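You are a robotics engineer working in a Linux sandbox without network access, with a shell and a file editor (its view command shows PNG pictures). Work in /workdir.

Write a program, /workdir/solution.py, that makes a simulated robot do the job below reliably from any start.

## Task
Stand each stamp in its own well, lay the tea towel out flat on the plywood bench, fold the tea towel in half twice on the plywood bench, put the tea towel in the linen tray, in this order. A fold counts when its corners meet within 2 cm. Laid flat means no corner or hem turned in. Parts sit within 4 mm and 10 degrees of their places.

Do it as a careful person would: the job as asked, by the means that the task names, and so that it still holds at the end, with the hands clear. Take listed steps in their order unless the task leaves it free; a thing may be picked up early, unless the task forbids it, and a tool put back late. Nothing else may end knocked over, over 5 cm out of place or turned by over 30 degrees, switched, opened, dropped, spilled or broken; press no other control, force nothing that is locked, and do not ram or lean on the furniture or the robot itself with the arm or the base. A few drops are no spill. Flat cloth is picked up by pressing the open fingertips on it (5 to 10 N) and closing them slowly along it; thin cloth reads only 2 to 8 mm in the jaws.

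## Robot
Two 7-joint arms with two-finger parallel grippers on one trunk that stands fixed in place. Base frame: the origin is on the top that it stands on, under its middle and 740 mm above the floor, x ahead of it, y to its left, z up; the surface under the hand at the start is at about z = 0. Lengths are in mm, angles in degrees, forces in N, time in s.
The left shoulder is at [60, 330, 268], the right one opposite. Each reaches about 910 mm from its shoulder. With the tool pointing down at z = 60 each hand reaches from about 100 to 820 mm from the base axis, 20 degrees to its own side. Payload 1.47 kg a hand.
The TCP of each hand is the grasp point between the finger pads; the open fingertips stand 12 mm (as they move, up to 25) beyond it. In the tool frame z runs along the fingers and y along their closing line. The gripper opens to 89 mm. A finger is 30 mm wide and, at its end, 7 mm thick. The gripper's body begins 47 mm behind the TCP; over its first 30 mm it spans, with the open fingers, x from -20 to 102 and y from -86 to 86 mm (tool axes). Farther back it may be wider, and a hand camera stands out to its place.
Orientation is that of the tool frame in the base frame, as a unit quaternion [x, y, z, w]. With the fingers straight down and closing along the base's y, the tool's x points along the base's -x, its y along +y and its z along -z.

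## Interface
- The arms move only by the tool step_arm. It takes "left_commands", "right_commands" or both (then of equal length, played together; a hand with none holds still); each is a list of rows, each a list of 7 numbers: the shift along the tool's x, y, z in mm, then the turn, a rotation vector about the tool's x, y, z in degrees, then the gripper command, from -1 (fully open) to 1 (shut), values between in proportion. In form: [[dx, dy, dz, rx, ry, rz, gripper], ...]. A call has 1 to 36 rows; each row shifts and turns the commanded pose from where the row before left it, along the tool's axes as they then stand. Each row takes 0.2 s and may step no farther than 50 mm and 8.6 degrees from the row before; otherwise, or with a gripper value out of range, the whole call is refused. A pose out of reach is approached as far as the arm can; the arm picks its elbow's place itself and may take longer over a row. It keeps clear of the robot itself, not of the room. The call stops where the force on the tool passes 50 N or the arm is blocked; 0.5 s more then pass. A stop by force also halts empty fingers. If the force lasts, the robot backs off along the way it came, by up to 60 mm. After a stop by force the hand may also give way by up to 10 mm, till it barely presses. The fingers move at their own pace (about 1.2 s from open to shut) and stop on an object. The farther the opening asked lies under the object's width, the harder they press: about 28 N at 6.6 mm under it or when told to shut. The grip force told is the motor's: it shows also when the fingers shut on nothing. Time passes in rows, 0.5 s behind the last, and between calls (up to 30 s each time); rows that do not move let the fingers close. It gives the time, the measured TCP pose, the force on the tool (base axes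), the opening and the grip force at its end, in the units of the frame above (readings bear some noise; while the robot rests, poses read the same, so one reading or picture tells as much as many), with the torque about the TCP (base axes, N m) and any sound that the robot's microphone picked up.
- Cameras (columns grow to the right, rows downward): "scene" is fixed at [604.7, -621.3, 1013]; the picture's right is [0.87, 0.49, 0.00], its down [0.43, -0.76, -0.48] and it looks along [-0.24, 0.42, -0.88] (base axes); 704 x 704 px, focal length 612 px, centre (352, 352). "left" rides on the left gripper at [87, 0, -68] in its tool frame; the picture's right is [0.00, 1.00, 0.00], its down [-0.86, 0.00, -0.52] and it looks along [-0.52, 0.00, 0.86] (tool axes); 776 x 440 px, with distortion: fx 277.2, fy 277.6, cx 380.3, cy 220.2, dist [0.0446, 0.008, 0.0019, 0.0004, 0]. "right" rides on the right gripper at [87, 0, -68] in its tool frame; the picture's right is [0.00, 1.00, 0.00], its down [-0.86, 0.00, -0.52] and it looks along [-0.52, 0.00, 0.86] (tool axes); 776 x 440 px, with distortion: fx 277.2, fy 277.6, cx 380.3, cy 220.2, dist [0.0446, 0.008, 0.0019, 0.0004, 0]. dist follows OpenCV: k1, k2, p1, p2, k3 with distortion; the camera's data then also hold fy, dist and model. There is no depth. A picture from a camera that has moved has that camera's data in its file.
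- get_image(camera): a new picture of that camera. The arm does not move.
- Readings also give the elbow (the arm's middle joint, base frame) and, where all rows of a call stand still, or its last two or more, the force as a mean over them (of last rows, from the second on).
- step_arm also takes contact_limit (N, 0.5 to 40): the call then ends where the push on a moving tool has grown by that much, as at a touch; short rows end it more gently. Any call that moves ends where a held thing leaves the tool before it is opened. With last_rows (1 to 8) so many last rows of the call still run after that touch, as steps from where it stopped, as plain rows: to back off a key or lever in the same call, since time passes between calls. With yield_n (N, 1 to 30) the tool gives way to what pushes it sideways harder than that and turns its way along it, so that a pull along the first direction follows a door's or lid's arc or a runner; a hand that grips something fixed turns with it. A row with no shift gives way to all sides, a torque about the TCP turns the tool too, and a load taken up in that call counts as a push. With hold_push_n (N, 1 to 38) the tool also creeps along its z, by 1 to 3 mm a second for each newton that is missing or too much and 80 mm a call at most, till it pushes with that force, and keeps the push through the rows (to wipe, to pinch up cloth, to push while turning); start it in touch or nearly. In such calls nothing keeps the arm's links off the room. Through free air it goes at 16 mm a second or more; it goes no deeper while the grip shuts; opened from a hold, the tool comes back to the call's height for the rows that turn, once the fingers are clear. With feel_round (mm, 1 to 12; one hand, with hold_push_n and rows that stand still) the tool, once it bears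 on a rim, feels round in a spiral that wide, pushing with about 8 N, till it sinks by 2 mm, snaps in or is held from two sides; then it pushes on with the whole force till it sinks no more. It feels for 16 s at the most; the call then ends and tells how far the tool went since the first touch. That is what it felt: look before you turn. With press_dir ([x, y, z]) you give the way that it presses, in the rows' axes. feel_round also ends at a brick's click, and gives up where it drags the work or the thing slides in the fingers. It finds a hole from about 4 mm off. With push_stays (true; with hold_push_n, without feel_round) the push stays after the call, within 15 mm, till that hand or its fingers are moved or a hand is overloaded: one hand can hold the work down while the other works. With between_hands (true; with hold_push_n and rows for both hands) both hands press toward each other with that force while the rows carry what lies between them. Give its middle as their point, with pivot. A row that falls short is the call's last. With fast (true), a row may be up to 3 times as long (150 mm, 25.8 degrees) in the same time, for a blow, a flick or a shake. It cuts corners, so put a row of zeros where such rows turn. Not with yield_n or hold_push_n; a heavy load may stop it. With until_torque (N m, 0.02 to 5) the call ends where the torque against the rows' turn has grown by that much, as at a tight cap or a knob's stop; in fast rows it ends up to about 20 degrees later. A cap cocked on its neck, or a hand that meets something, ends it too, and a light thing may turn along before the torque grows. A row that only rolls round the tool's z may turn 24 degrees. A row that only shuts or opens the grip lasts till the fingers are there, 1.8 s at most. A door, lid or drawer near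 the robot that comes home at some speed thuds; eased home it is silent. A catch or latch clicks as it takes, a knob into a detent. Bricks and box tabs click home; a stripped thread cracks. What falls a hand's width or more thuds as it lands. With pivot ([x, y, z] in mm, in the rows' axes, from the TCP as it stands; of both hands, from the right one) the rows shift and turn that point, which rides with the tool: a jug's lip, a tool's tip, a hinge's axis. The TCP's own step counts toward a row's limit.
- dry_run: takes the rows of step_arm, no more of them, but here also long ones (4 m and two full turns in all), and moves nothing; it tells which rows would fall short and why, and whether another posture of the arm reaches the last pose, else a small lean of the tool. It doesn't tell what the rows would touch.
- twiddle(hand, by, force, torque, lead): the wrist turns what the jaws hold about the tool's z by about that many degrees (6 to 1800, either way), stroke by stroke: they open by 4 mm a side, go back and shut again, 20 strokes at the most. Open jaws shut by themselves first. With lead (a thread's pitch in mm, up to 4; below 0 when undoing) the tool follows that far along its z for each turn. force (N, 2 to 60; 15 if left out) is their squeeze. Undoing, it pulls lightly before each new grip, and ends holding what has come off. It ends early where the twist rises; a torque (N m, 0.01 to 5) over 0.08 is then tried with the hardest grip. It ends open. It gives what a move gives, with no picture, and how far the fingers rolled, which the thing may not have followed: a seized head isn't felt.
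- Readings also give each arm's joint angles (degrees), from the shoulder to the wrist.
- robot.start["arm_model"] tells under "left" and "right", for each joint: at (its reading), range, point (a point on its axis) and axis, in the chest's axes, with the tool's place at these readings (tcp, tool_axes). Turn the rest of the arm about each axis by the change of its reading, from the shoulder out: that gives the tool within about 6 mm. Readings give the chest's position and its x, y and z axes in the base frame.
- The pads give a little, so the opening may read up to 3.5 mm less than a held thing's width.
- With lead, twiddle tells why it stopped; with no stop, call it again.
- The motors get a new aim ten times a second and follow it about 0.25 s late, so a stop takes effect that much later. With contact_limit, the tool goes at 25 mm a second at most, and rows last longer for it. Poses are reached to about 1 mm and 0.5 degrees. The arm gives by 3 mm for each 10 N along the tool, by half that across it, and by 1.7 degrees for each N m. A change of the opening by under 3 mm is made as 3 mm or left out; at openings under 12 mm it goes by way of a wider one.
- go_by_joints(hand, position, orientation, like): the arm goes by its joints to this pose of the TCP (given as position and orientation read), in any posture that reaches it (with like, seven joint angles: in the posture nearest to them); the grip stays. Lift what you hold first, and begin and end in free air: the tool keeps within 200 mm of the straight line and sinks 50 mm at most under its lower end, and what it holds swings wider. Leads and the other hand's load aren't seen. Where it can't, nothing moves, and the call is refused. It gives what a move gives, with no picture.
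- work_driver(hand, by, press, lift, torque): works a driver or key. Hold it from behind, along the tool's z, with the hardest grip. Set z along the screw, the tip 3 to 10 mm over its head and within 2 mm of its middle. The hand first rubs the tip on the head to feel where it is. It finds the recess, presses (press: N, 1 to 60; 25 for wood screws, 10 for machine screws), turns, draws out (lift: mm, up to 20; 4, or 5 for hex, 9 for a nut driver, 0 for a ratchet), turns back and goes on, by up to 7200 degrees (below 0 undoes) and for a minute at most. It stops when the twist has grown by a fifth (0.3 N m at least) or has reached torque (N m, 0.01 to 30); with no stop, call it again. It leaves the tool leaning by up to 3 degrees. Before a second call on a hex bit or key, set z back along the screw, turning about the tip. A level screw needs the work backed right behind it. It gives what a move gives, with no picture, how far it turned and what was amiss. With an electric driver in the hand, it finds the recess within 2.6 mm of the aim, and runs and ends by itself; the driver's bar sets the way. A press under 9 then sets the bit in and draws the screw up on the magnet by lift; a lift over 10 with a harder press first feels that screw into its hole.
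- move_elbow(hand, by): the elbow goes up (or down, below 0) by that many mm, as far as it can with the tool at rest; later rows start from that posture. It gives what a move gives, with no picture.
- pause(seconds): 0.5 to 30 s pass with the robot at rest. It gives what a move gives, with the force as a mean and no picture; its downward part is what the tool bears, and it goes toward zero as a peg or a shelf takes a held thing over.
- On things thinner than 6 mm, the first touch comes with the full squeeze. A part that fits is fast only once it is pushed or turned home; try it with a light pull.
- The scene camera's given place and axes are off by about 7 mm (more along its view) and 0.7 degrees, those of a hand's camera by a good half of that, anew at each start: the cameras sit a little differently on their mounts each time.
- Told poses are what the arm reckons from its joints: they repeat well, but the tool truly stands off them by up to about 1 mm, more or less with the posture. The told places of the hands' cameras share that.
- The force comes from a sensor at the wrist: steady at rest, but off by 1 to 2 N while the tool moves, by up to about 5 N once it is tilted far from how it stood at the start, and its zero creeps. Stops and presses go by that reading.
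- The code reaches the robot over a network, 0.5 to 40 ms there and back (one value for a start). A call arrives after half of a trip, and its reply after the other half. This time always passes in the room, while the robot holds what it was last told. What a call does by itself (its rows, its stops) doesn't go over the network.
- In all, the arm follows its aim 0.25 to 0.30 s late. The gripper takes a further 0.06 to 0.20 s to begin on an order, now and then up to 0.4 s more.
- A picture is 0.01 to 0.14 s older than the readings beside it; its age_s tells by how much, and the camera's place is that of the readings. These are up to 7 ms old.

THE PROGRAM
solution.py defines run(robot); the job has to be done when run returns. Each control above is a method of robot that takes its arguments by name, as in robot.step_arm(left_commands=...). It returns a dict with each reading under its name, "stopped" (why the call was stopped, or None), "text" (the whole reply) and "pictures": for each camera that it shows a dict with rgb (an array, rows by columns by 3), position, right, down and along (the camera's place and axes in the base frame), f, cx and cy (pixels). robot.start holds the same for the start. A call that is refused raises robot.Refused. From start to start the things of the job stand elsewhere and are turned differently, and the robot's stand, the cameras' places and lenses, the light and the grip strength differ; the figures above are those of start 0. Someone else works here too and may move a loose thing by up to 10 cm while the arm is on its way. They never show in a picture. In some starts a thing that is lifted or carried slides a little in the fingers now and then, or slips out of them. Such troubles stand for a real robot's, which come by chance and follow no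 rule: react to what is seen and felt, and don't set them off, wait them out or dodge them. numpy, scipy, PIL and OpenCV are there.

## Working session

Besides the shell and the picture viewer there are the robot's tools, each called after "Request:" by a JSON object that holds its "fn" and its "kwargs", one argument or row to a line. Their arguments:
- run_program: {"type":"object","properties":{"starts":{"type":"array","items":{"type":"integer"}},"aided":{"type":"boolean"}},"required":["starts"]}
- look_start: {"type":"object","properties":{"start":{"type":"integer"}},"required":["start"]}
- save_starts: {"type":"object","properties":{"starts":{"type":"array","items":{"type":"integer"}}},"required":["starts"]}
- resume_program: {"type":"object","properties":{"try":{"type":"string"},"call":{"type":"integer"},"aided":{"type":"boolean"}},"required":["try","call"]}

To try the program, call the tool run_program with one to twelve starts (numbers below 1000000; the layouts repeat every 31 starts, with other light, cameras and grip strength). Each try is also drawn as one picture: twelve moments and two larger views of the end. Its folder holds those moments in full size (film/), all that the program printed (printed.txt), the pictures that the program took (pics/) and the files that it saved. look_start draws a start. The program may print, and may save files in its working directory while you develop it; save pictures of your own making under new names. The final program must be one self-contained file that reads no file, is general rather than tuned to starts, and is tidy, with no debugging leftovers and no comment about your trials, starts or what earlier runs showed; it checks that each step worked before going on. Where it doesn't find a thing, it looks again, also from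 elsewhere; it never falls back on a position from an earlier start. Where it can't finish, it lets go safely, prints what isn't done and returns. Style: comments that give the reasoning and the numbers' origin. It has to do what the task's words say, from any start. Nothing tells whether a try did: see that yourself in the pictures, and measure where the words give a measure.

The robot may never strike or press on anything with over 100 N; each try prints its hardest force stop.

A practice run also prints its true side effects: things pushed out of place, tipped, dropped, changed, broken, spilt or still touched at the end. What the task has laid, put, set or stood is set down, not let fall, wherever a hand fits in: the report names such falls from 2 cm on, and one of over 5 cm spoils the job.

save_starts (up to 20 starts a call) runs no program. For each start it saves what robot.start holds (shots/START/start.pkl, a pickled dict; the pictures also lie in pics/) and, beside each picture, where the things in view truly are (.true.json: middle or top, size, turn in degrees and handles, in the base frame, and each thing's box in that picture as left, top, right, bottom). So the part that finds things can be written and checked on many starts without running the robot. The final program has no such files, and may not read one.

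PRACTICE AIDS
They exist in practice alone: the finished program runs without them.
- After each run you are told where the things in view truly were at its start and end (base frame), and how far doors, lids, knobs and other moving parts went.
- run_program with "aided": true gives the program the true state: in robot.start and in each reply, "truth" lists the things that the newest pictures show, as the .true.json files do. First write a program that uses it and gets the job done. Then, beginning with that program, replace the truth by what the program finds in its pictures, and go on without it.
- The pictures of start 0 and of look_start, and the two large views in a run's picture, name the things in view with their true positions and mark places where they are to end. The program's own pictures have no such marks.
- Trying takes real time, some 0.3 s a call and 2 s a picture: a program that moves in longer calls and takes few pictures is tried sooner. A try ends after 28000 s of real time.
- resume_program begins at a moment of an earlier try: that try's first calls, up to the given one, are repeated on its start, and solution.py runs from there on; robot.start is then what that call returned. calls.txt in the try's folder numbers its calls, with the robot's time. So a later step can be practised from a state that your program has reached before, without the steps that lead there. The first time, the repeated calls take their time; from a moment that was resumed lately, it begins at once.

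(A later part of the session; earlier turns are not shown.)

View /workdir/v/a.jpg

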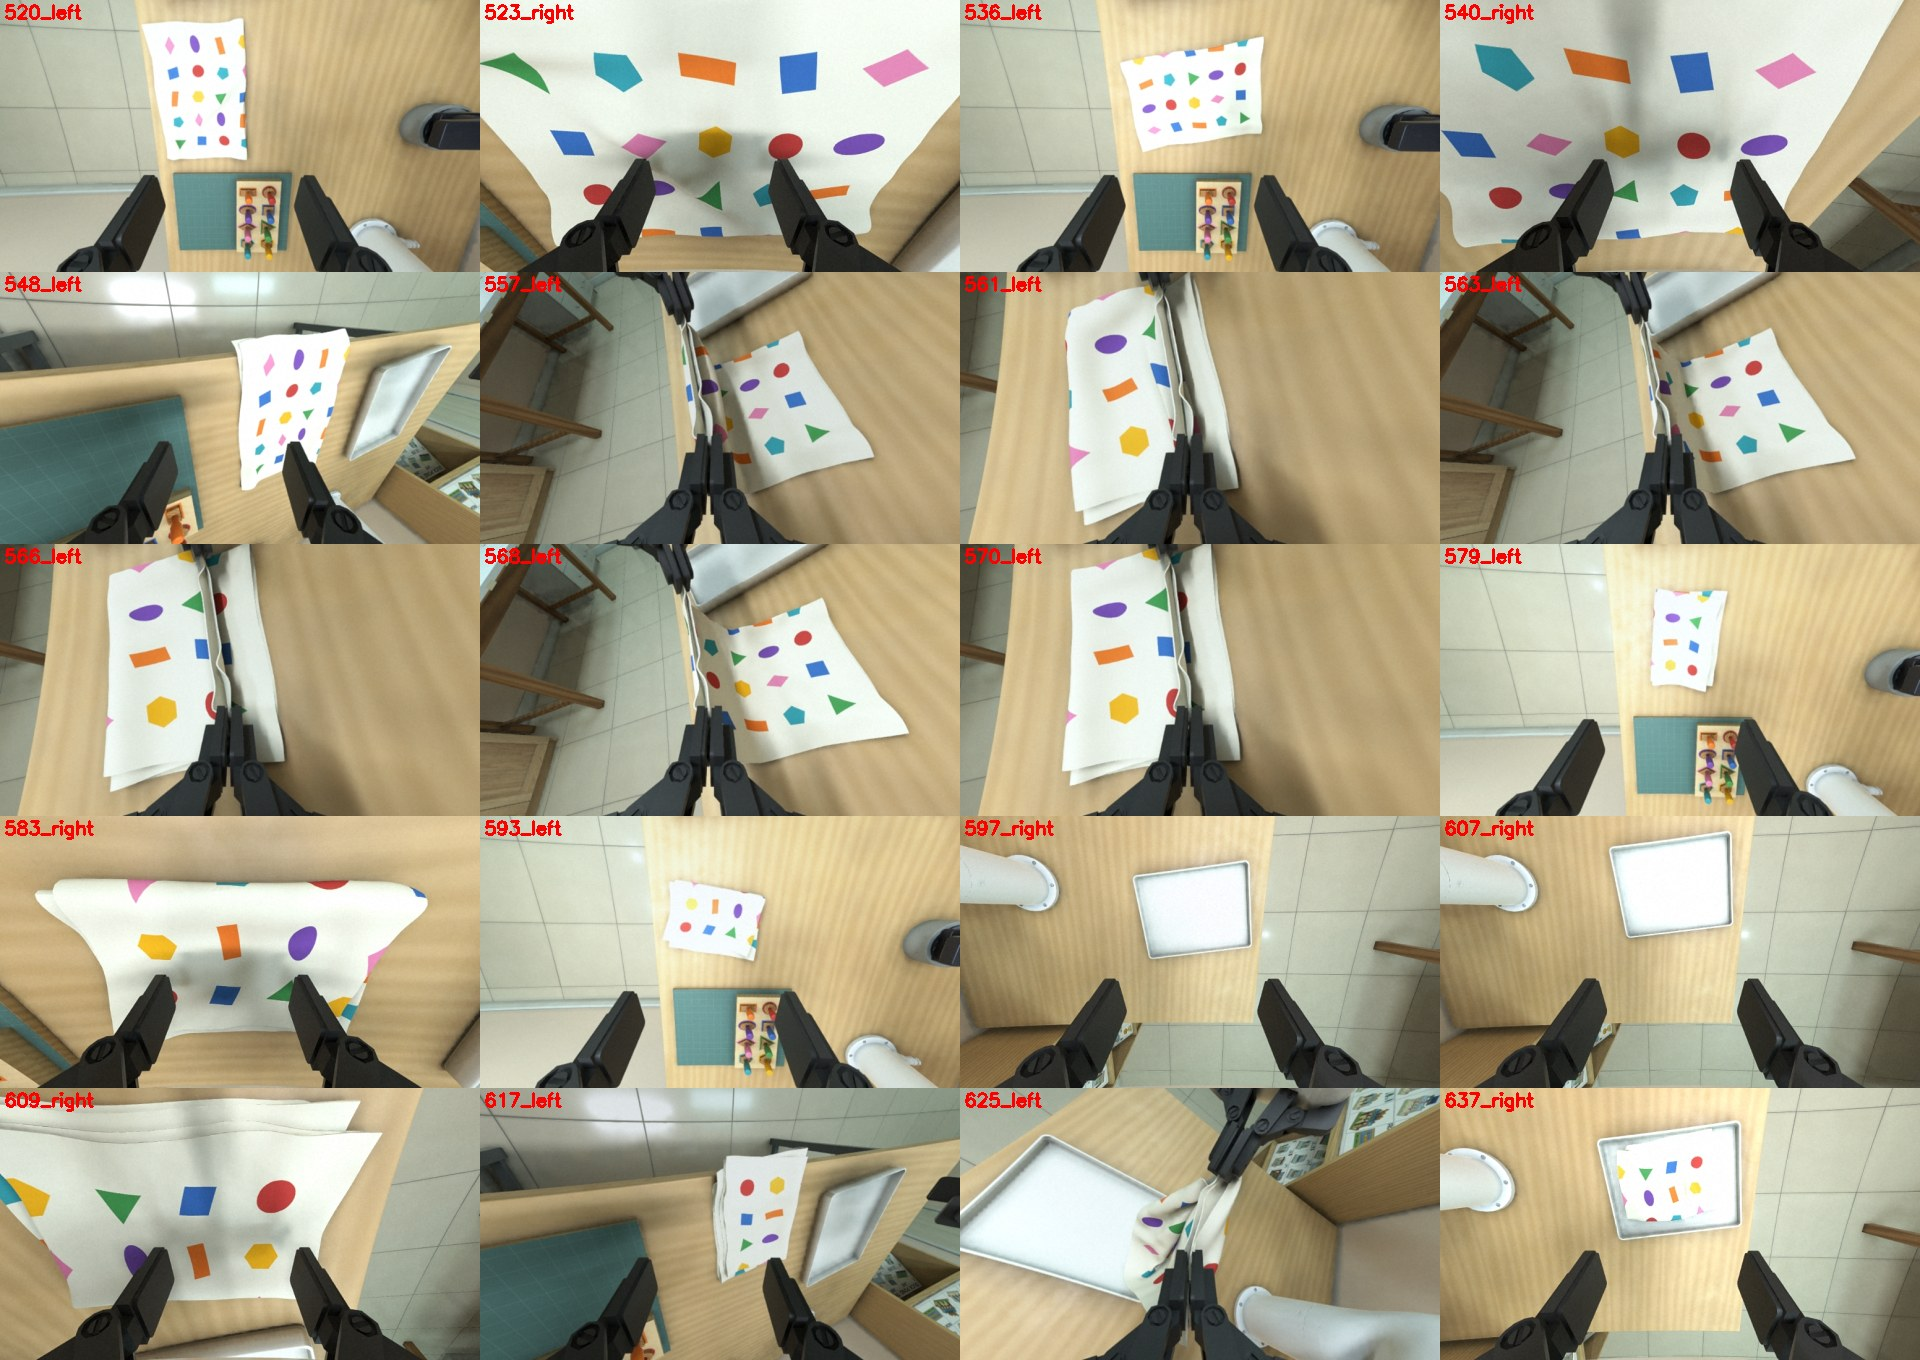

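View /workdir/v/b.jpg

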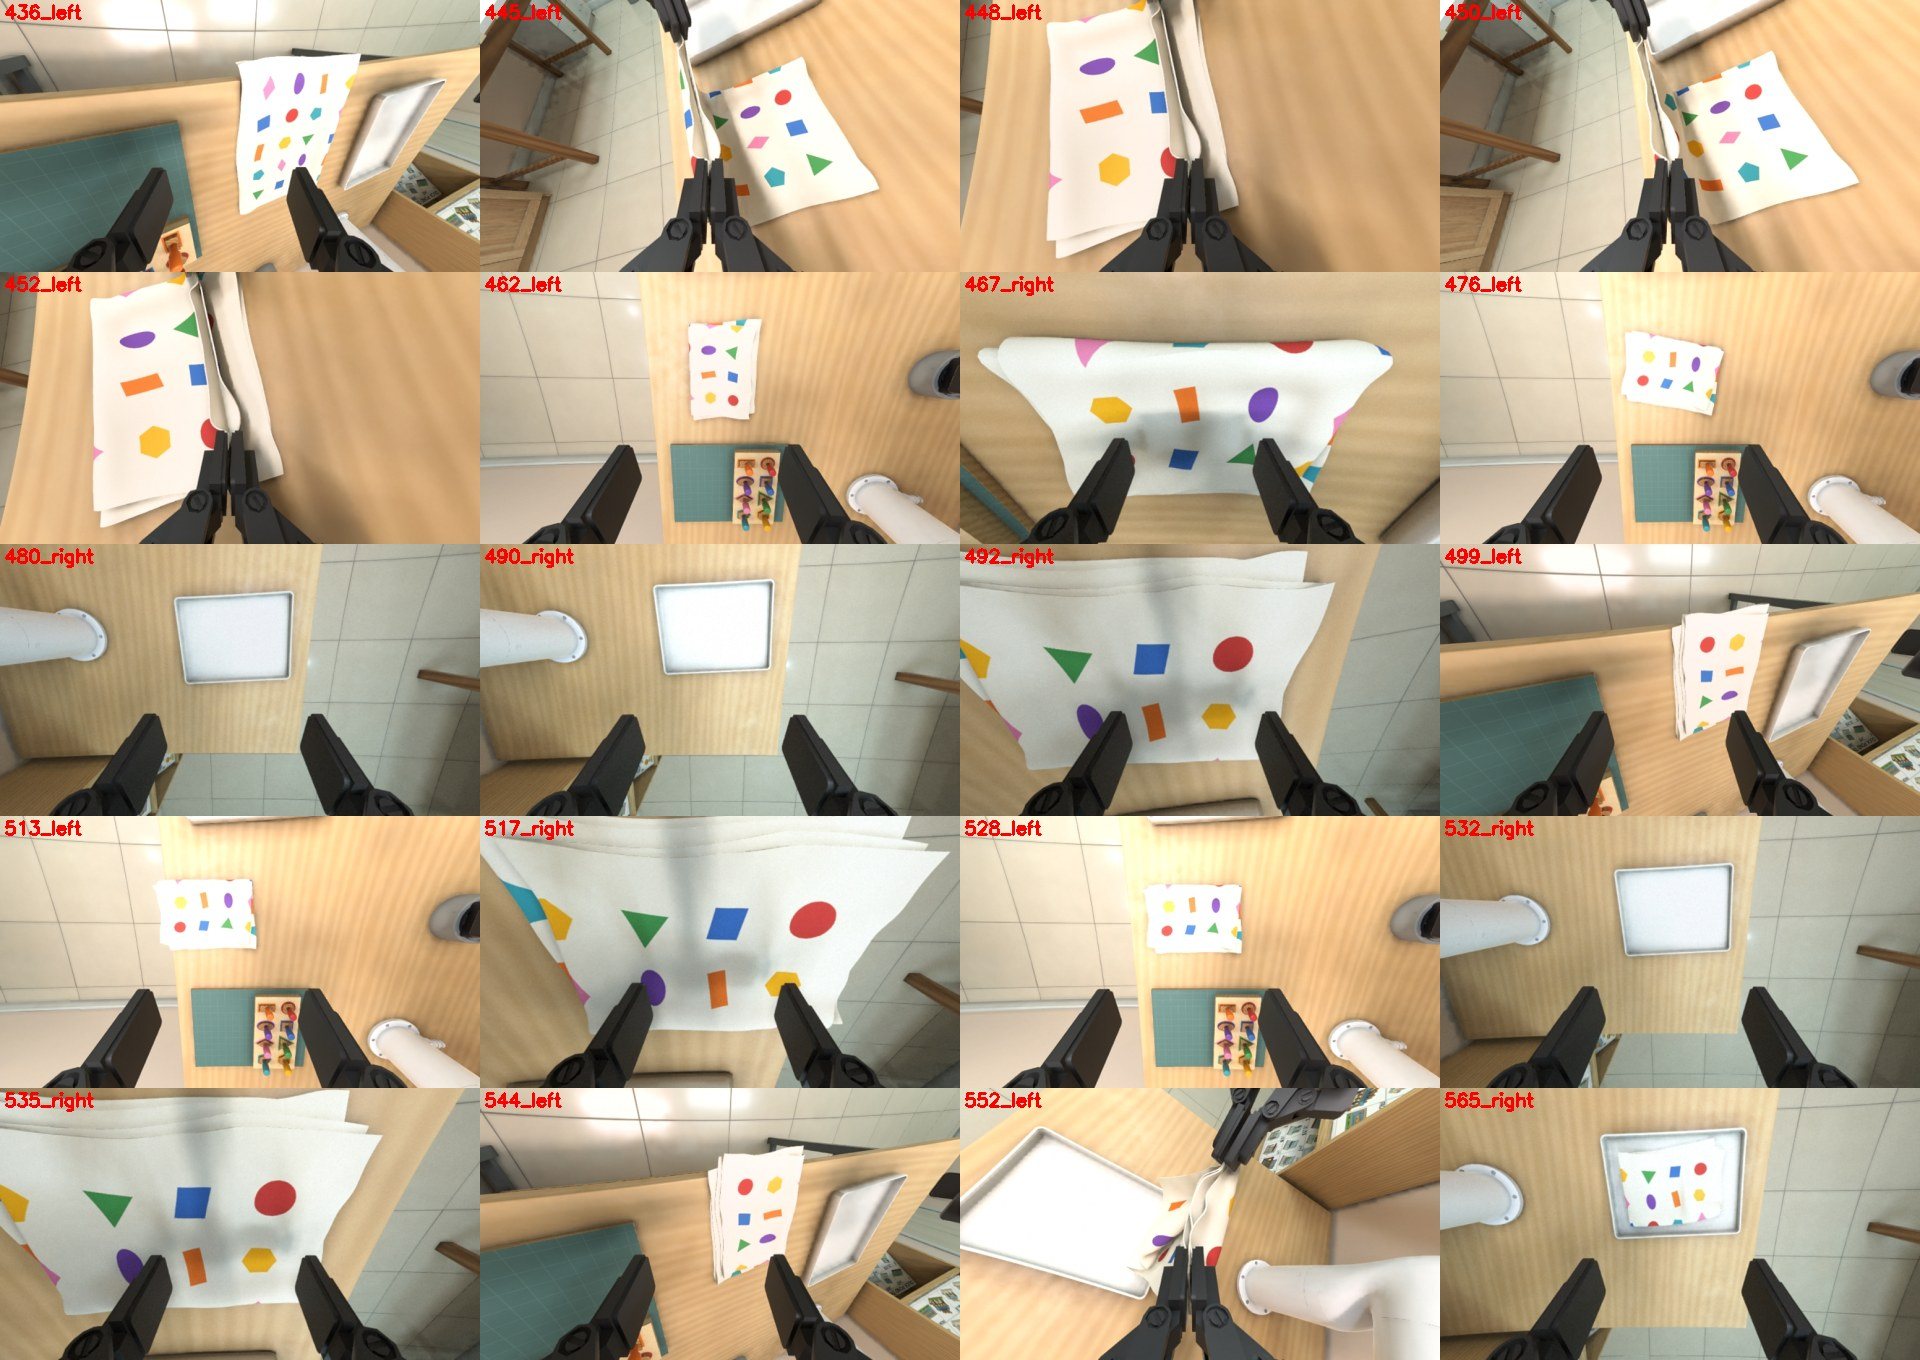

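View /workdir/v/c.jpg

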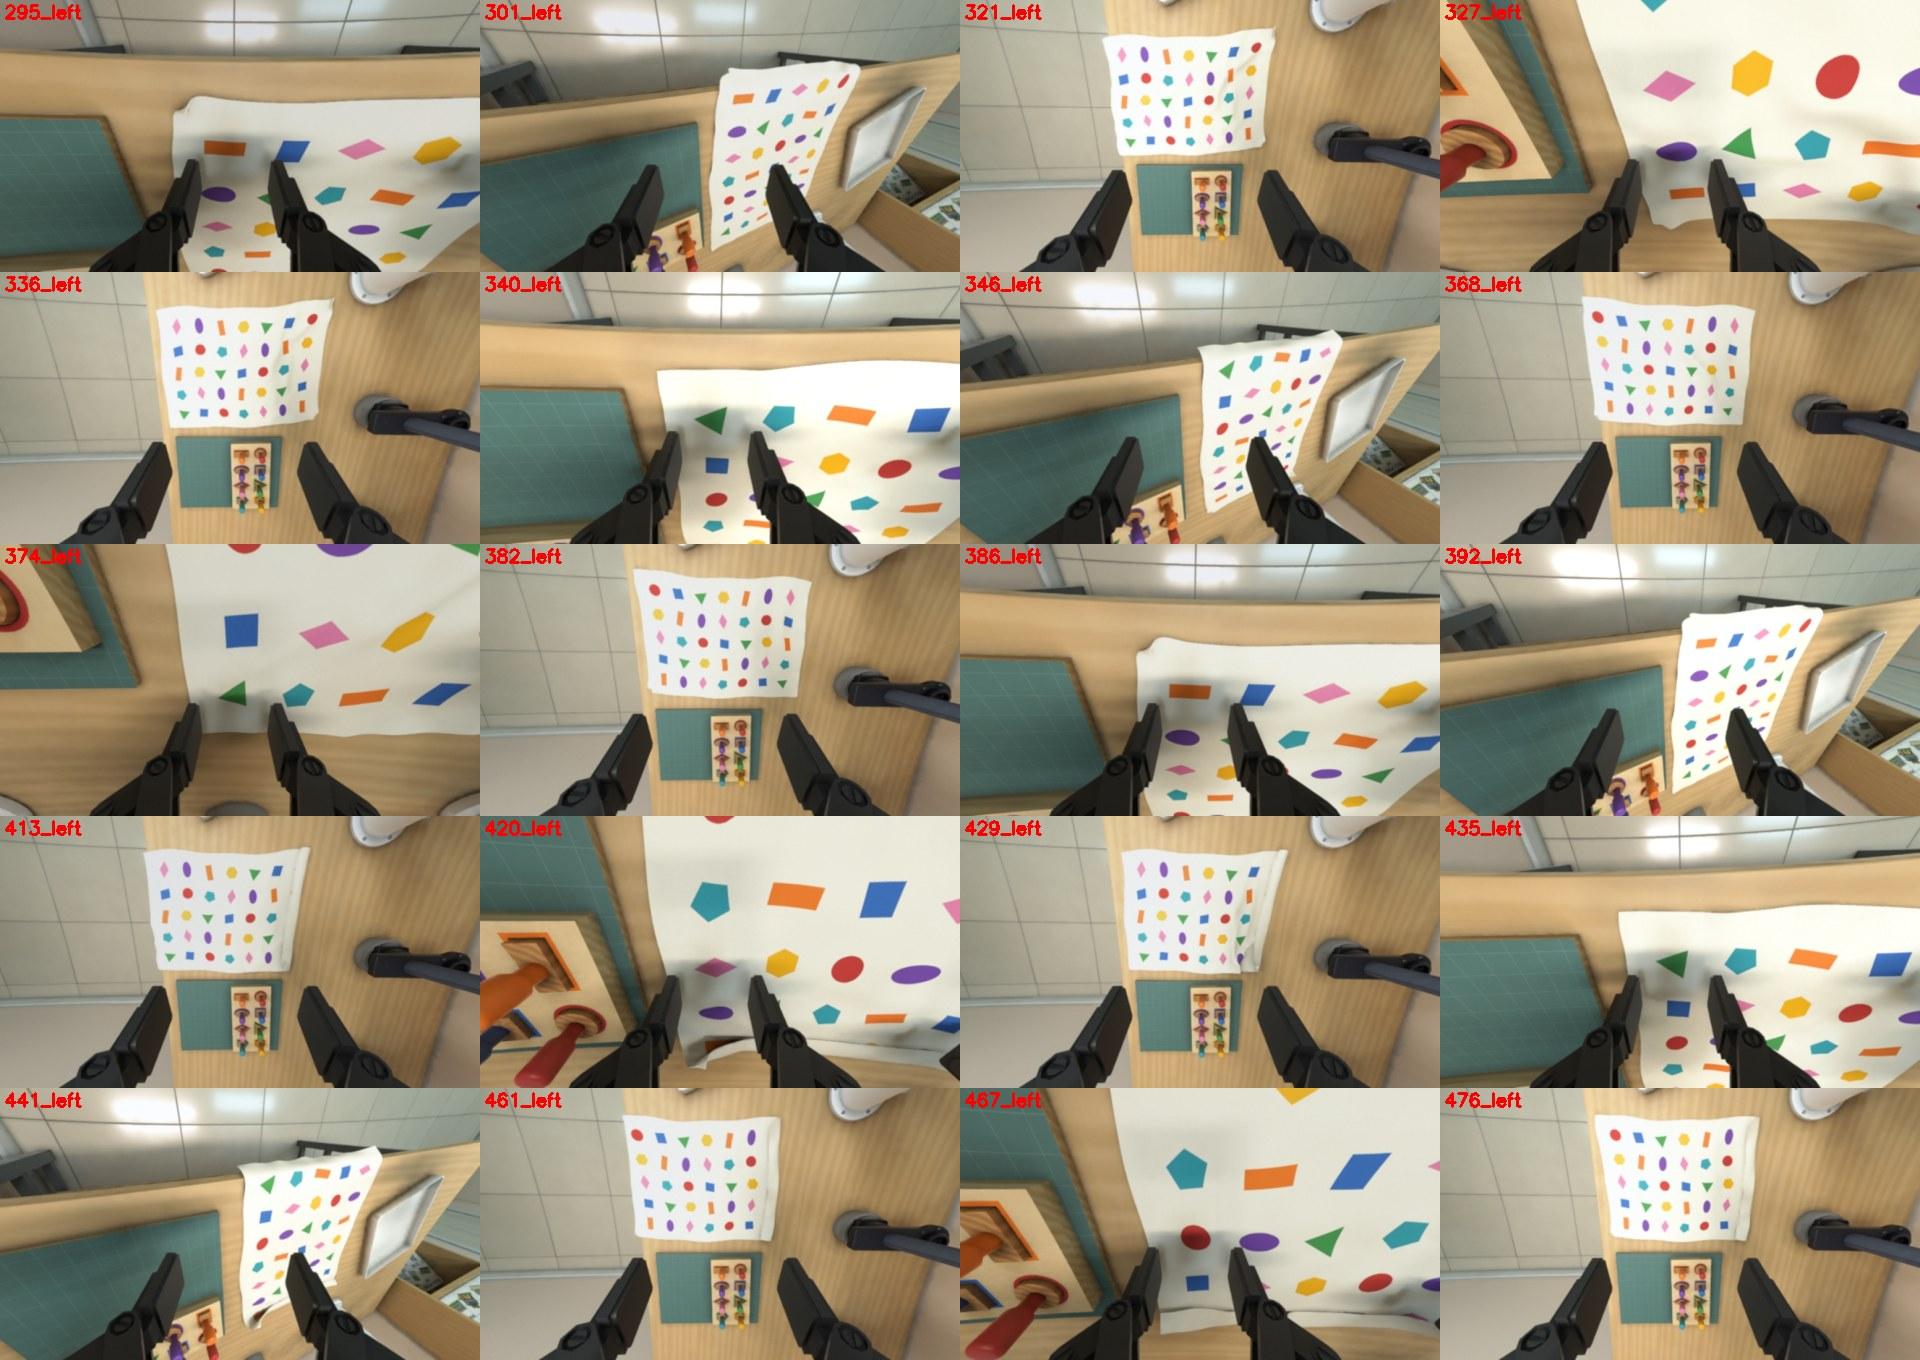

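View /workdir/v/d.jpg

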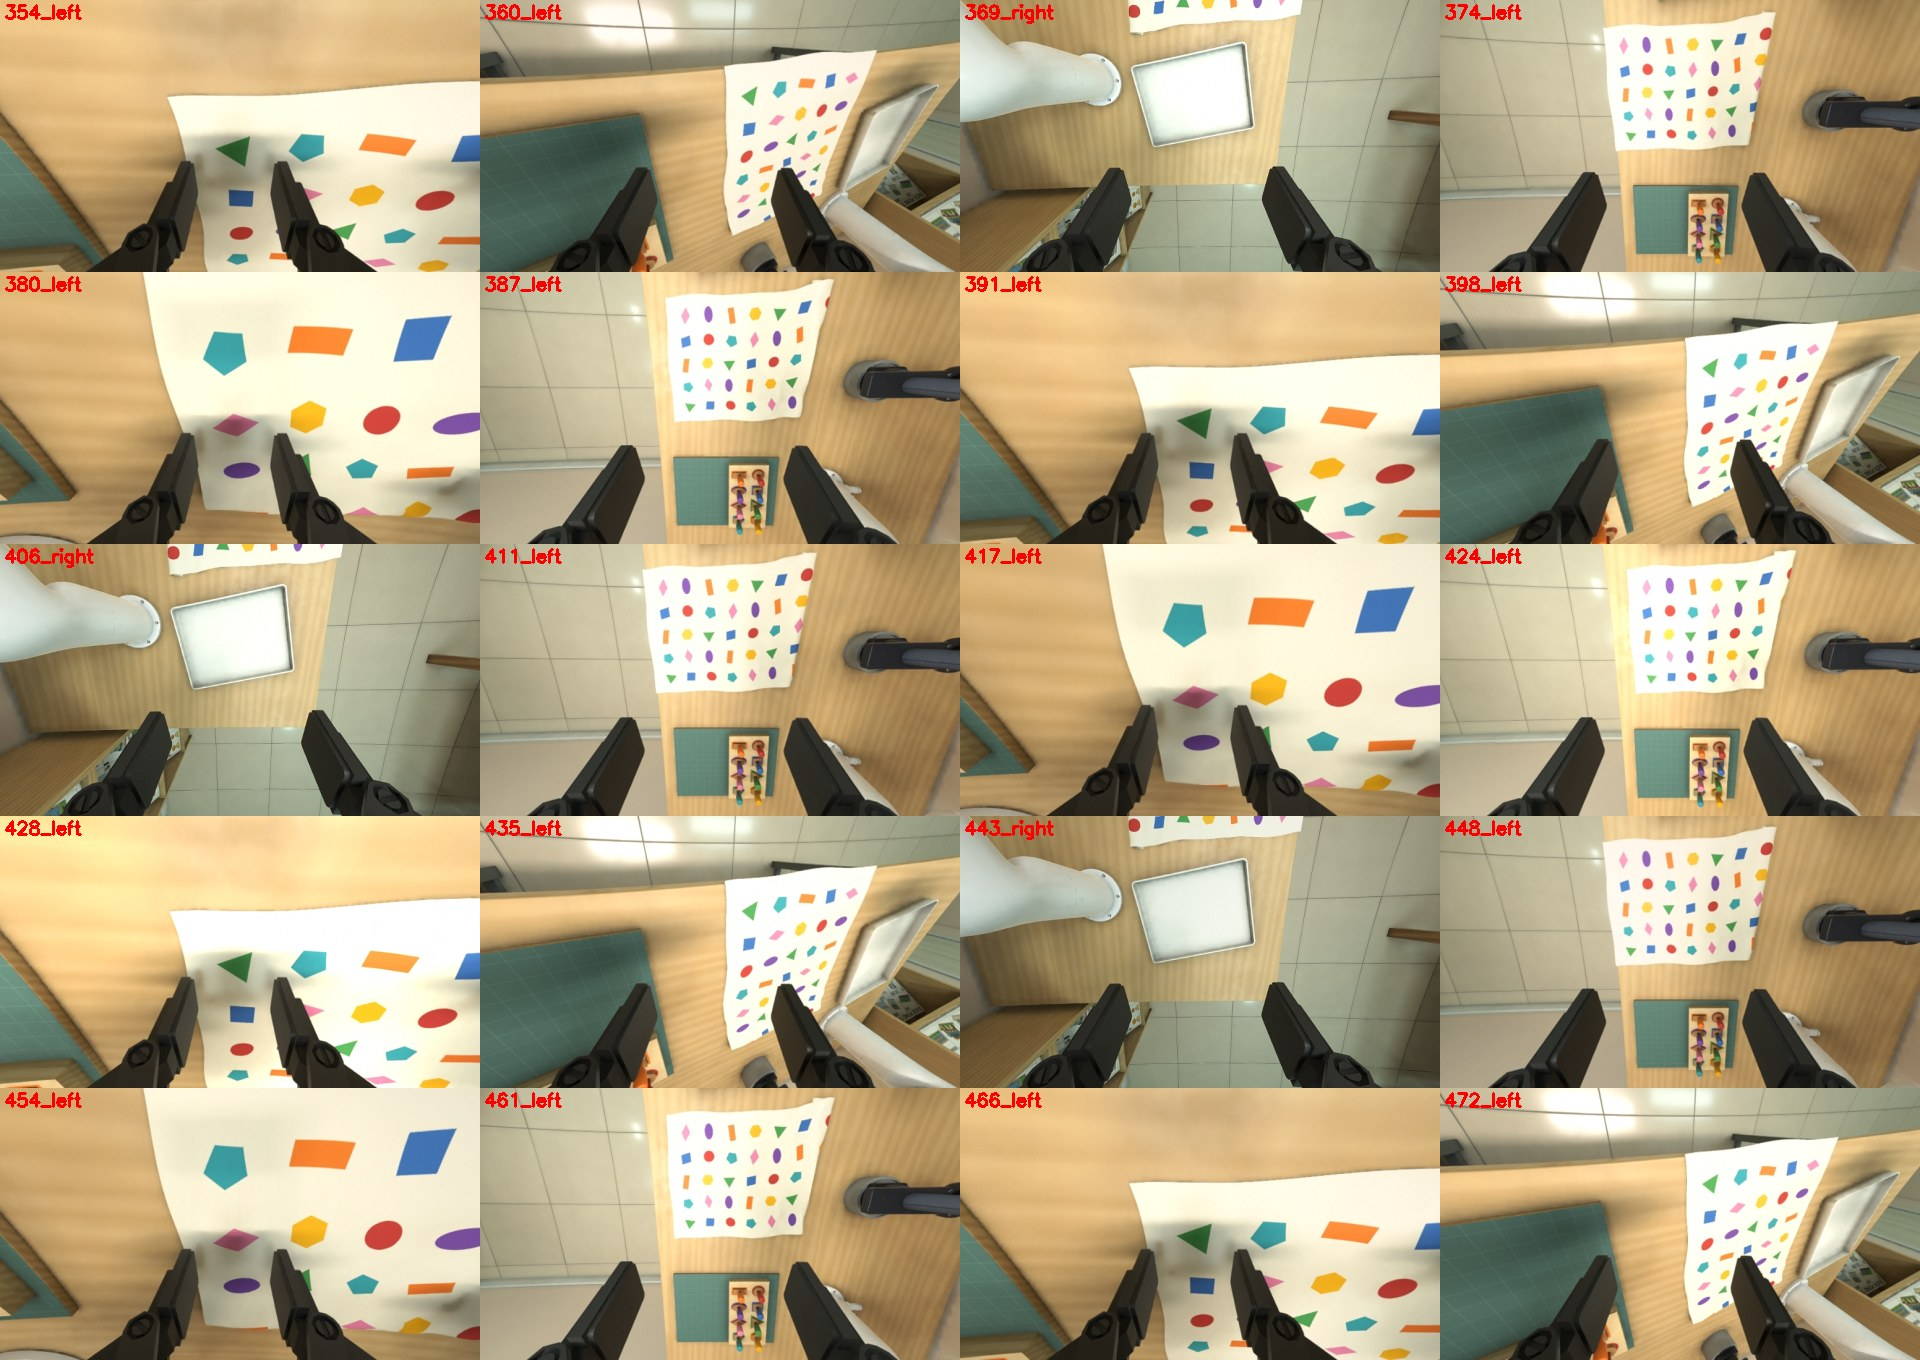

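View /workdir/v/e.jpg

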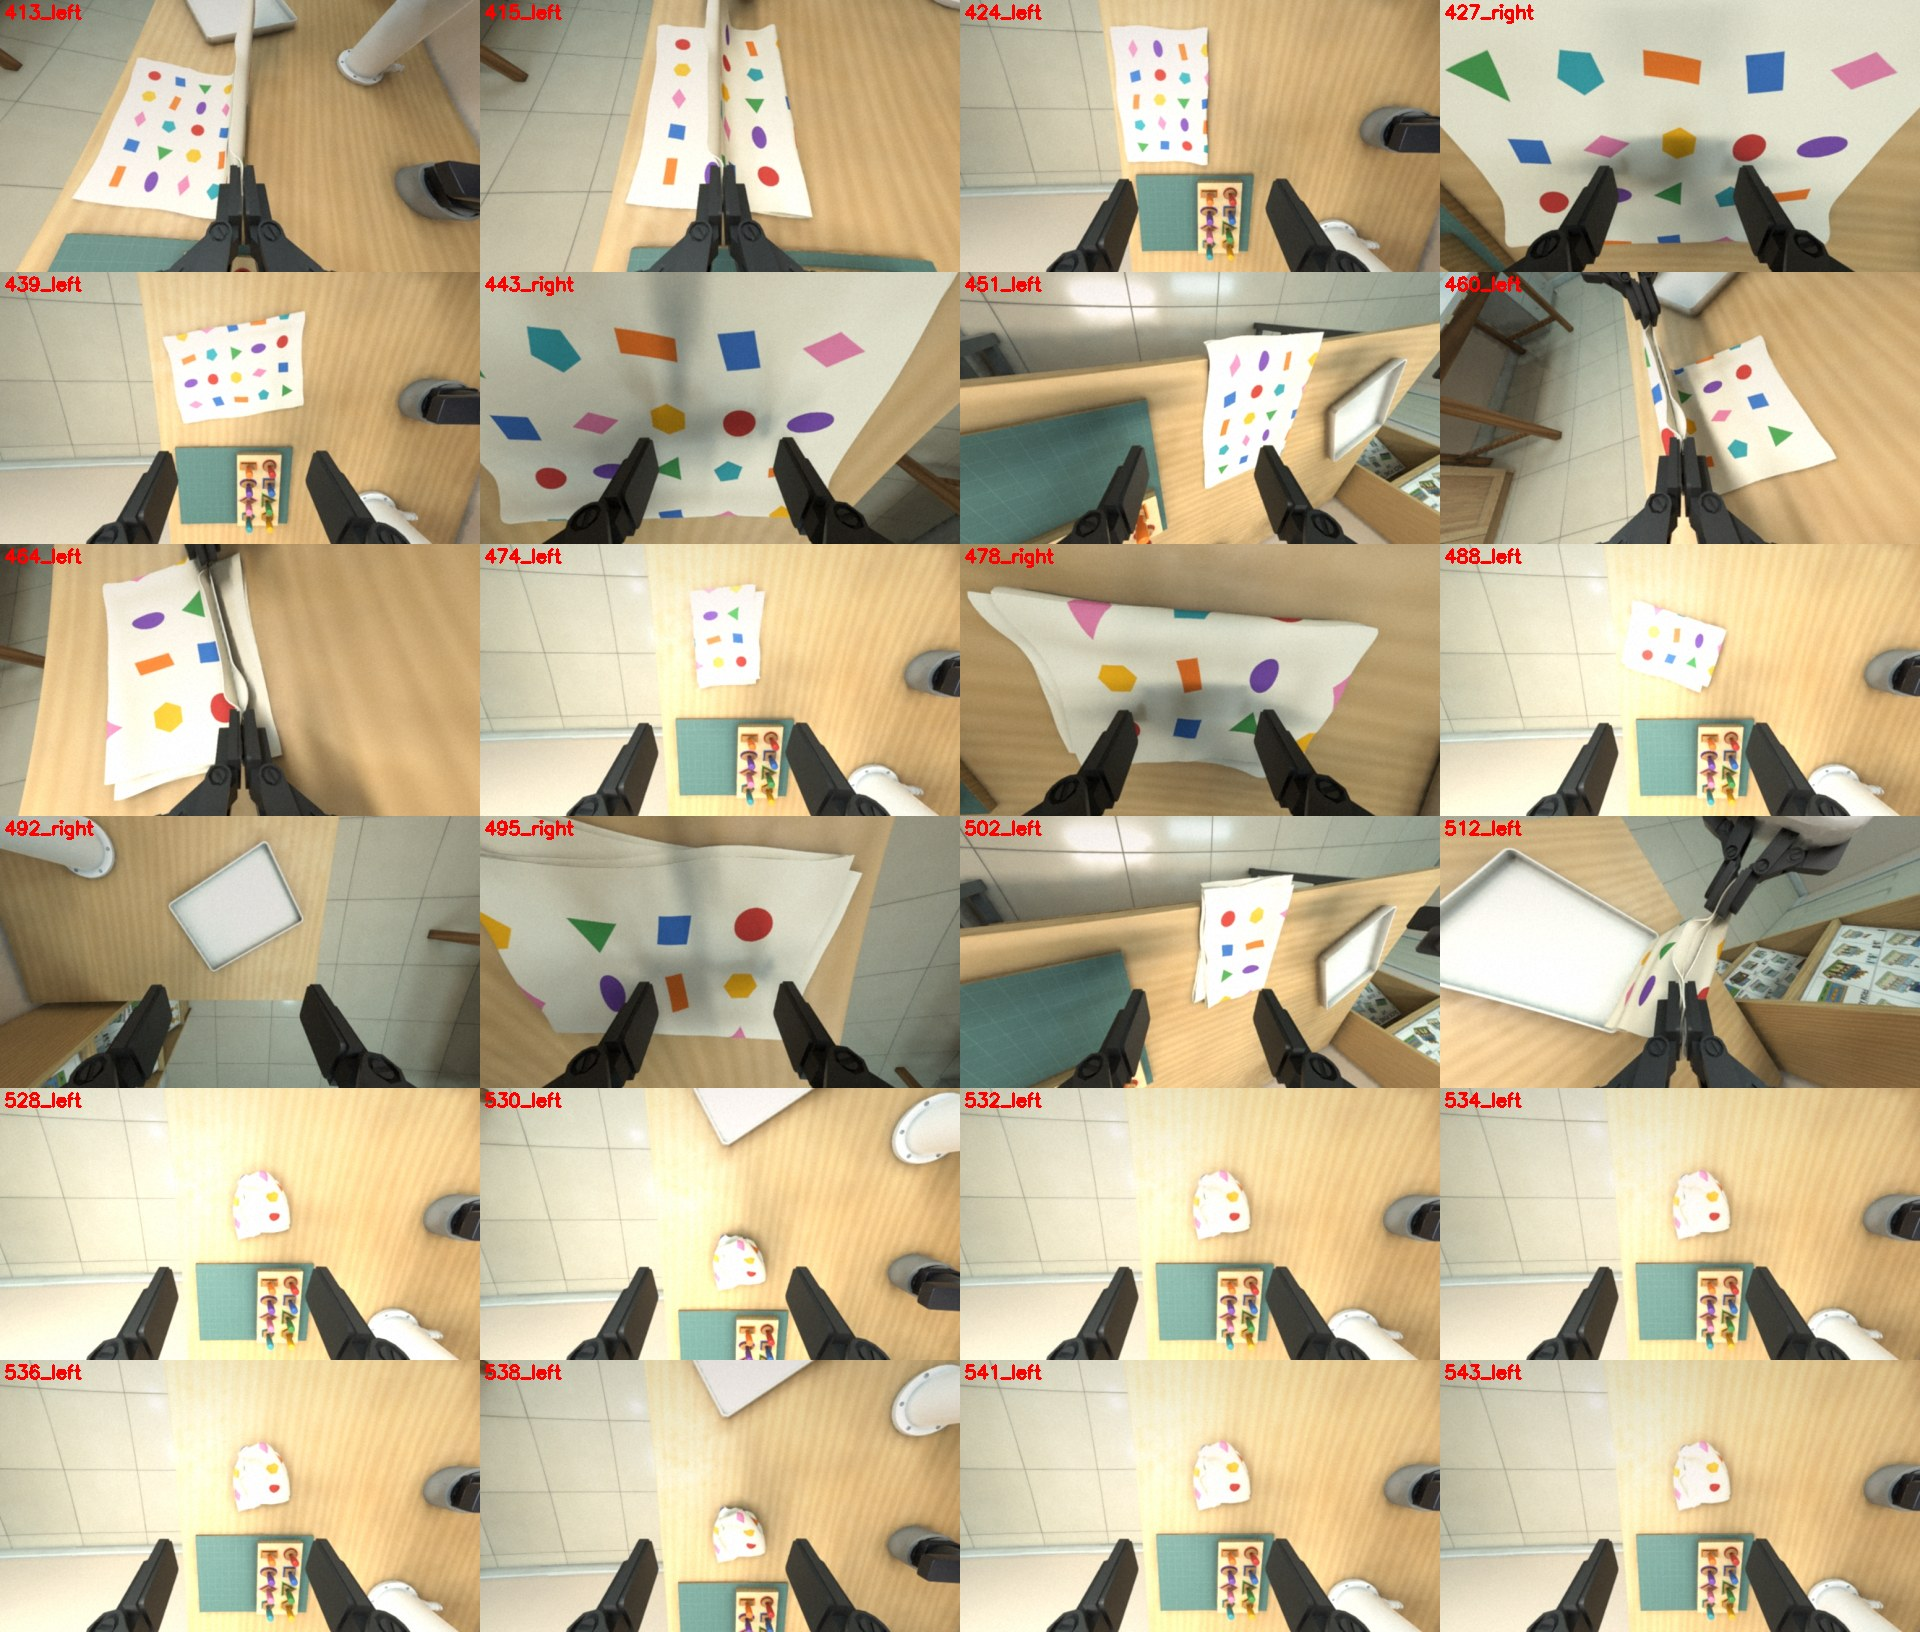

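```bash
cd /workdir; grep -n -A16 "^class View" solution.py | cut -c1-160; grep -n -A22 "def front_edge" solution.py | cut -c1-160; grep -n -A16 "^def overshoot" solution.py | cut -c1-160; grep -n -A24 "^def hem_slide" solution.py| cut -c1-160; grep -n -A32 "    def move(self" solution.py | cut -c1-160; grep -n "JAWS_OUT" solution.py | head -2; sed -n 462,478p runs/042_start334/calls.txt | tr '\n' ';'; grep -n -A14 "def check_hold" solution.py | cut -c1-160; grep -n -A18 "def raise_elbow" solution.py | cut -c1-160; cat f5.py | head -50
```

```text
157:class View:
158-    """A picture and its camera. `mount` corrects the told place of the camera:
159-    a shift (mm) and a turn (degrees), both in the camera's own axes."""
160-
161-    def __init__(self, picture, mount=np.zeros(6)):
162-        self.rgb = cv2.GaussianBlur(np.asarray(picture["rgb"], np.float32), (0, 0), 0.8)
163-        u, _, vt = np.linalg.svd(np.array([picture[k] for k in ("right", "down", "along")], float))
164-        self.told = np.array(picture["position"], float), u @ vt
165-        self.focal = np.array([picture["f"], picture.get("fy", picture["f"])], float)
166-        self.centre = np.array([picture["cx"], picture["cy"]], float)
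167-        self.dist = np.array(picture.get("dist", np.zeros(5)), float)
168-        self.hsv = cv2.cvtColor(self.rgb / 255, cv2.COLOR_RGB2HSV)
169-        self.maps = {}
170-        self.covers = []  # outlines (pixels) of things that are known to stand in the way
171-        self.remount(mount)
172-
173-    def remount(self, mount):
1514:    def front_edge(self, beyond):
1515-        """The x at which the wood's warm tint drops most, all along the bench."""
1516-        warmth = self.warmth[:, ~self.hidden[BENCH_MAP.xy[:, 0, 0] > beyond].any(0)]
1517-        drop = np.percentile(cv2.blur(warmth[:-6] - warmth[6:], (1, 5)), 60, axis=1)
1518-        ahead = BENCH_MAP.xy[3:-3, 0, 0]
1519-        return float(ahead[(drop * (ahead > beyond)).argmax()])
1520-
1521-    def reach(self, point, direction, half=10.0):
1522-        """How far the cloth goes on from a point, on a strip to both sides of a ray."""
1523-        steps = np.arange(-24.5, 70)
1524-        strip = point + steps[:, None, None] * direction + np.linspace(-half, half, 7)[:, None] * turned(direction, 90)
1525-        return float(np.percentile(BENCH_MAP.read(self.cloth, strip).sum(0), 65)) - 25
1526-
1527-    def corner(self, guess, u, v):
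1528-        """The outline's corner near a guess; u and v point outward along its two hems."""
1529-        inner = guess - 20 * (u + v)
1530-        for way in (u, v, u, v):
1531-            inner = inner + way * (self.reach(inner, way) - 20)
1532-        corner = inner + 20 * (u + v)
1533-        for way, other in ((u, v), (v, u)) * 2:  # hems are wavy, so each is followed into the corner
1534-            near, far = (self.reach(corner - 20 * way - off * other, way, 5.0) - 20 for off in (10, 25))
1535-            corner = corner + way * (near + np.clip(near - far, -8, 8) * 10 / 15)
1536-        return corner
1386:def overshoot(end, corners, shapes):
1387-    """By how much the two corners of an end (corners, marks) will come down beside these places, going by a row
1388-    of its shapes; None if that doesn't show."""
1389-    sheet = sheet_through(end[0], corners, 1)
1390-    own, places = pairs_of(sheet, end[1], shapes, 45)
1391-    if len(own) < 2:
1392-        return None
1393-    line = end[0][0] - end[0][1]
1394-    share = (own - end[0][1]) @ line / (line @ line)
1395-    steady = 0.03 if len(own) > 3 else 1.0  # a short row tells little of a slope
1396-    rows = np.vstack([np.column_stack([share, 1 - share]), [steady, -steady]])
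1397-    return np.linalg.lstsq(rows, np.vstack([places - sheet.point(own), [0, 0]]), rcond=None)[0]
1398-
1399-
1400-def hem_slide(views, corners, outward):
1401-    """How far a hem has slid outward at its first corner from one view to the next. On rays across it, the wood's
1402-    warm tint begins where the cloth ends. It mostly swings, so the slide is followed into the corner."""
1400:def hem_slide(views, corners, outward):
1401-    """How far a hem has slid outward at its first corner from one view to the next. On rays across it, the wood's
1402-    warm tint begins where the cloth ends. It mostly swings, so the slide is followed into the corner."""
1403-    along = np.arange(20, 130, 10)
1404-    spots = corners[0] + np.outer(along, unit(corners[1] - corners[0]))
1405-    rays, ends = at_height(spots[:, None] + np.outer(np.arange(-14, 40), outward), 2 * LAYER), []
1406-    for view in views:
1407-        red, _, blue = cv2.split(sample(view.rgb, view.project(rays)))
1408-        warmth = (red - blue) / (red + blue + 1)
1409-        border = (warmth.min(1, keepdims=True) + 2 * np.median(warmth[:, -10:], 1, keepdims=True)) / 3
1410-        ends.append((warmth < border)[:, ::-1].argmax(1))
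1411-    return theilslopes(ends[0] - ends[1], along)[1]
1412-
1413-
1414-class Pattern:
1415-    """The marks and corners of the towel as it lies flat, with x toward the far hem and y to the left.
1416-    Woven cloth is never quite true: its corners lie up to 10 mm off where the shapes next to them say."""
1417-
1418-    def __init__(self, seen, far, near):
1419-        self.sheet = Sheet((far + near).mean(0) / 2, bearing((far - near).sum(0)), 1)
1420-        self.marks = np.column_stack([np.round(self.sheet.own(seen.places) / PITCH) * PITCH, INKS])
1421-        self.far, self.near = np.split(rectangle(*TOWEL)[[0, 3, 1, 2]], 2)  # the left corner comes first
1422-        self.fold = np.zeros(2)
1423-        self.measure(seen)
1424-
787:    def move(self, paths, step=45.0, **options):
788-        """Take one hand or both through lists of poses, at up to `step` mm a row.
789-        Returns None on arrival, or else why the move ended early."""
790-        poses = self.between(paths, step)
791-        for first in range(0, len(poses), 35):
792-            part = poses[first:first + 35]
793-            if not options:
794-                part = np.concatenate([part, part[-1:]])  # a row of rest lets the late arm catch up
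795-            ended = self.step({hand: part[:, i] for i, hand in enumerate(paths)}, **options)
796-            if ended and not self.now["stopped"]:  # an arm that only lagged gets there with a second call
797-                here = np.array([self.pose(hand) for hand in paths])
798-                part = part[np.abs(part - here)[..., :6].sum((1, 2)).argmin():]
799-                ended = self.step({hand: part[:, i] for i, hand in enumerate(paths)}, **options)
800-            if ended:
801-                return ended
802-        return None
803-
804-    def raise_elbow(self, hand):
805-        """As the wrist turns, the elbow drifts sideways, toward the walls. At its highest it is back in line."""
806-        here = self.pose(hand)
807-        reach = (here[:3] - WRIST * tool_axes(here)[:, 2])[:2] - SHOULDER[hand]
808-        elbow = self.now[hand + "_elbow"][:2] - SHOULDER[hand]
809-        aside = turned(elbow, -bearing(reach))[1]
810-        if abs(aside) > 50 or hand == LEFT and min(aside, elbow[1]) > 18:  # the nearest wall is on the left
811-            self.now = self.robot.move_elbow(hand=hand, by=150)
812-
813-    def wound(self, hand):
814-        """An elbow that has swung round the shoulder leaves the first and third joints turned against each other."""
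815-        return abs(self.now[hand + "_joint angles"][2]) > 55
816-
817-    def unwind(self, hand, aim):
818-        """Go by the joints to an upright pose, in the posture that has the elbow above the shoulder."""
819-        easy, sign = easy_yaw(hand, aim), 1 if hand == LEFT else -1
1607:JAWS_OUT = 24.0  # from the bench's edge to the middle of the jaws that take a corner: half a finger and 9 mm
1792:        for x in front + JAWS_OUT + np.array([0, 5]):
462 916.4 s step_arm;463 917.2 s step_arm;464 920.4 s step_arm;465 926.1 s step_arm;466 927.4 s step_arm;467 928.2 s step_arm;468 929.6 s step_arm;469 930.6 s step_arm;470 933.7 s go_by_joints;471 935.2 s step_arm;472 936.2 s step_arm;473 938.9 s go_by_joints;474 940.4 s step_arm;475 942.6 s step_arm;476 942.6 s get_image;477 945.1 s step_arm;478 945.1 s get_image;1047:    def check_hold(self):
1048-        if not 13 < self.arms.width(LEFT) < 21:  # the barrel is 18 mm, and the pads give
1049-            raise Trouble("no handle in the jaws")
1050-
1051-    def carrying(self, held, target, about_yaw):
1052-        """The hand's pose that puts a held stamp where `target` is."""
1053-        axes = target.axes @ held.axes.T
1054-        return pose_of(target.base - axes @ held.base, axes, about_yaw, 0.0)
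1055-
1056-    def set_down(self, aim, beyond=4.0):
1057-        """Lower the held stamp till it touches, at most a little beyond a pose. Returns how far above it."""
1058-        self.arms.move({LEFT: [changed(aim, up=-beyond)]}, 3.0, contact_limit=3)
1059-        return self.arms.pose(LEFT)[2] - aim[2]
1060-
1061-    def release(self):
--
1708:    def check_hold(self, hands):
1709-        if min(self.arms.width(hand) for hand in hands) < 1.0:  # one layer reads 1.5 mm at the least
1710-            raise Trouble("the fingers didn't get hold of the tea towel")
1711-
1712-    # ---- sliding
1713-
1714-    def slide(self, points, yaw, opening, layers, legs, marks, force=5):
1715-        """Press on the cloth and slide it, by legs of a shift, a turn about the points' middle and a pull apart.
1716-        Cloth holds to the pads better than to the wood, so 5 N do. Without a yaw each hand takes its easiest."""
1717-        middle = np.mean(list(points.values()), 0)
1718-
1719-        def poses(motion):
1720-            return {hand: tip_pose(
1721-                hand, at_height(middle + motion[:2] + turned(point - middle + motion[3] / 2 * unit(point - middle), motion[2]),
1722-                                layers * LAYER + finger_length(opening) - TIP - 2),
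804:    def raise_elbow(self, hand):
805-        """As the wrist turns, the elbow drifts sideways, toward the walls. At its highest it is back in line."""
806-        here = self.pose(hand)
807-        reach = (here[:3] - WRIST * tool_axes(here)[:, 2])[:2] - SHOULDER[hand]
808-        elbow = self.now[hand + "_elbow"][:2] - SHOULDER[hand]
809-        aside = turned(elbow, -bearing(reach))[1]
810-        if abs(aside) > 50 or hand == LEFT and min(aside, elbow[1]) > 18:  # the nearest wall is on the left
811-            self.now = self.robot.move_elbow(hand=hand, by=150)
812-
813-    def wound(self, hand):
814-        """An elbow that has swung round the shoulder leaves the first and third joints turned against each other."""
815-        return abs(self.now[hand + "_joint angles"][2]) > 55
816-
817-    def unwind(self, hand, aim):
818-        """Go by the joints to an upright pose, in the posture that has the elbow above the shoulder."""
819-        easy, sign = easy_yaw(hand, aim), 1 if hand == LEFT else -1
820-        try:
821-            self.now = self.robot.go_by_joints(
822-                hand=hand, position=aim[:3].tolist(), orientation=Rotation.from_matrix(tool_axes(aim)).as_quat().tolist(),
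from fake import *
import traceback
V='-p' in sys.argv
G['say']=G['note']=(print if V else lambda *a:None)
W={};X['order']=[0,1,2,3];G['first_shift']=lambda *a:a[-1]
def shapes_of(sheet,marks): return np.column_stack([sheet.point(marks[:,:2]),marks[:,2],np.ones(len(marks))*1.1])
class Seen:
    def __init__(s):
        s.shapes=W['shapes'].copy();s.places=s.shapes[:,:2];s.known=np.ones(len(s.places),bool);s.shares=s.shapes[:,3];c=W['out'];s.overhangs=c[:,0].max()>W['F']-8
        m,_,y=cv2.minAreaRect(np.float32(c));y=nearest(y,0,90);s.box=np.array(m),y,np.ptp(turned(c,-y),axis=0)
    def box_end(s,a): c=W['out'];c=c[np.argsort(-a*c[:,0])[:2]];return c[np.argsort(-c[:,1])]
    def hem(s,col): return s.box_end(1 if s.places[5*col,0]>s.places[17,0] else -1)
    def flatness(s): W['n']+=1;return 99 if W['n']<9 else 3
def put(sheet,marks,low,high): W['shapes']=shapes_of(sheet,marks);W['out']=sheet.point(np.array([low,[low[0],high[1]],high,[high[0],low[1]]],float))
sl=Cloth.slide
def slide(s,points,yaw,opening,layers,legs,marks,force=5):
    X['name']='slide%d'%layers;sl(s,points,yaw,opening,layers,legs,marks,force);m=np.mean(list(points.values()),0);d=np.sum(legs,0)
    W['shapes'][:,:2]=m+d[:2]+turned(W['shapes'][:,:2]-m,d[2]);W['out']=m+d[:2]+turned(W['out']-m,d[2])
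Cloth.slide=slide
TowelJob.look=lambda s,ahead=390.,layers=1:(s.look_down(LEFT,np.array([ahead,s.lane]),-270,480 if layers==1 else 430),Seen())[1]
def ft(s): s.look_down(RIGHT,W['tray'][0],-90);s.tray=(W['tray'][0]+s.tray_shift,*W['tray'][1:])
TowelJob.find_tray=ft
A.look=lambda s,h:None;A.force=lambda s,h:np.zeros(3)
G['whole_shapes']=lambda v,l:W['shapes'];G['snap']=lambda a,tag,c:tw_(tag);G['picture']=G['jaws']=G['order']=G['report']=lambda *a:None
Pattern.measure_fold=lambda s,a,b:None;G['pair_error']=lambda p:[0]
lo=TowelJob.form_fold
Seen.corner=lambda s,g,u,v:g
G['hem_slide']=lambda *a:0.0
def lay(s,layers,guess,lying,held):
    X['name']='lay%d'%layers;P=s.pattern;g=Sheet(guess.middle+[5,12],guess.yaw+2,guess.face);top=sheet_through(held[0],g.point(lying[0]),1)
    W['shapes']=np.vstack([shapes_of(g,lying[1]),shapes_of(top,held[1])]);r=lo(s,layers,guess,lying,held)
    if layers==1: put(top,P.part((1,3),(-2,2)),[0,-154],[219,154])
    else: put(top,P.part((-3,-1),(-2,-1)),[-219,-154],[0,0])
    X['name']='after%d'%layers
    return r
TowelJob.form_fold=lay
def tw_(tag,**k):
    if tag=='low': X['name']='low';put(Sheet([W['F']+15-219,W['T'].lane],2,-1),PRINT,-TOWEL/2,TOWEL/2)
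    if tag=='held': X['name']='held'
    if tag=='overtray': X['name']='tray'
G['tw']=tw_
TowelJob.check_tray=lambda s:s.look_down(RIGHT,s.tray[0],-90,400);G['spot_tray']=lambda v,a,b:((a,0,TRAY_SIZE),.6)
sq=TowelJob.square_up
def squ(s,seen,far,near):
    X['name']='square';d=np.array([0,25]);r=sq(s,seen,far+d/2,near-d/2);X['name']='aftersq';return r
TowelJob.square_up=squ
st=A.step
def step(s,paths,**o):
    st(s,paths,**o)
    for h in paths: E.append(s.k[h].elbow*[1,SIDE[h],1]);(E[-1][0]<-70) and print('   low elbow',X['name'],h,I(E[-1]),I(s.pose(h)))
```

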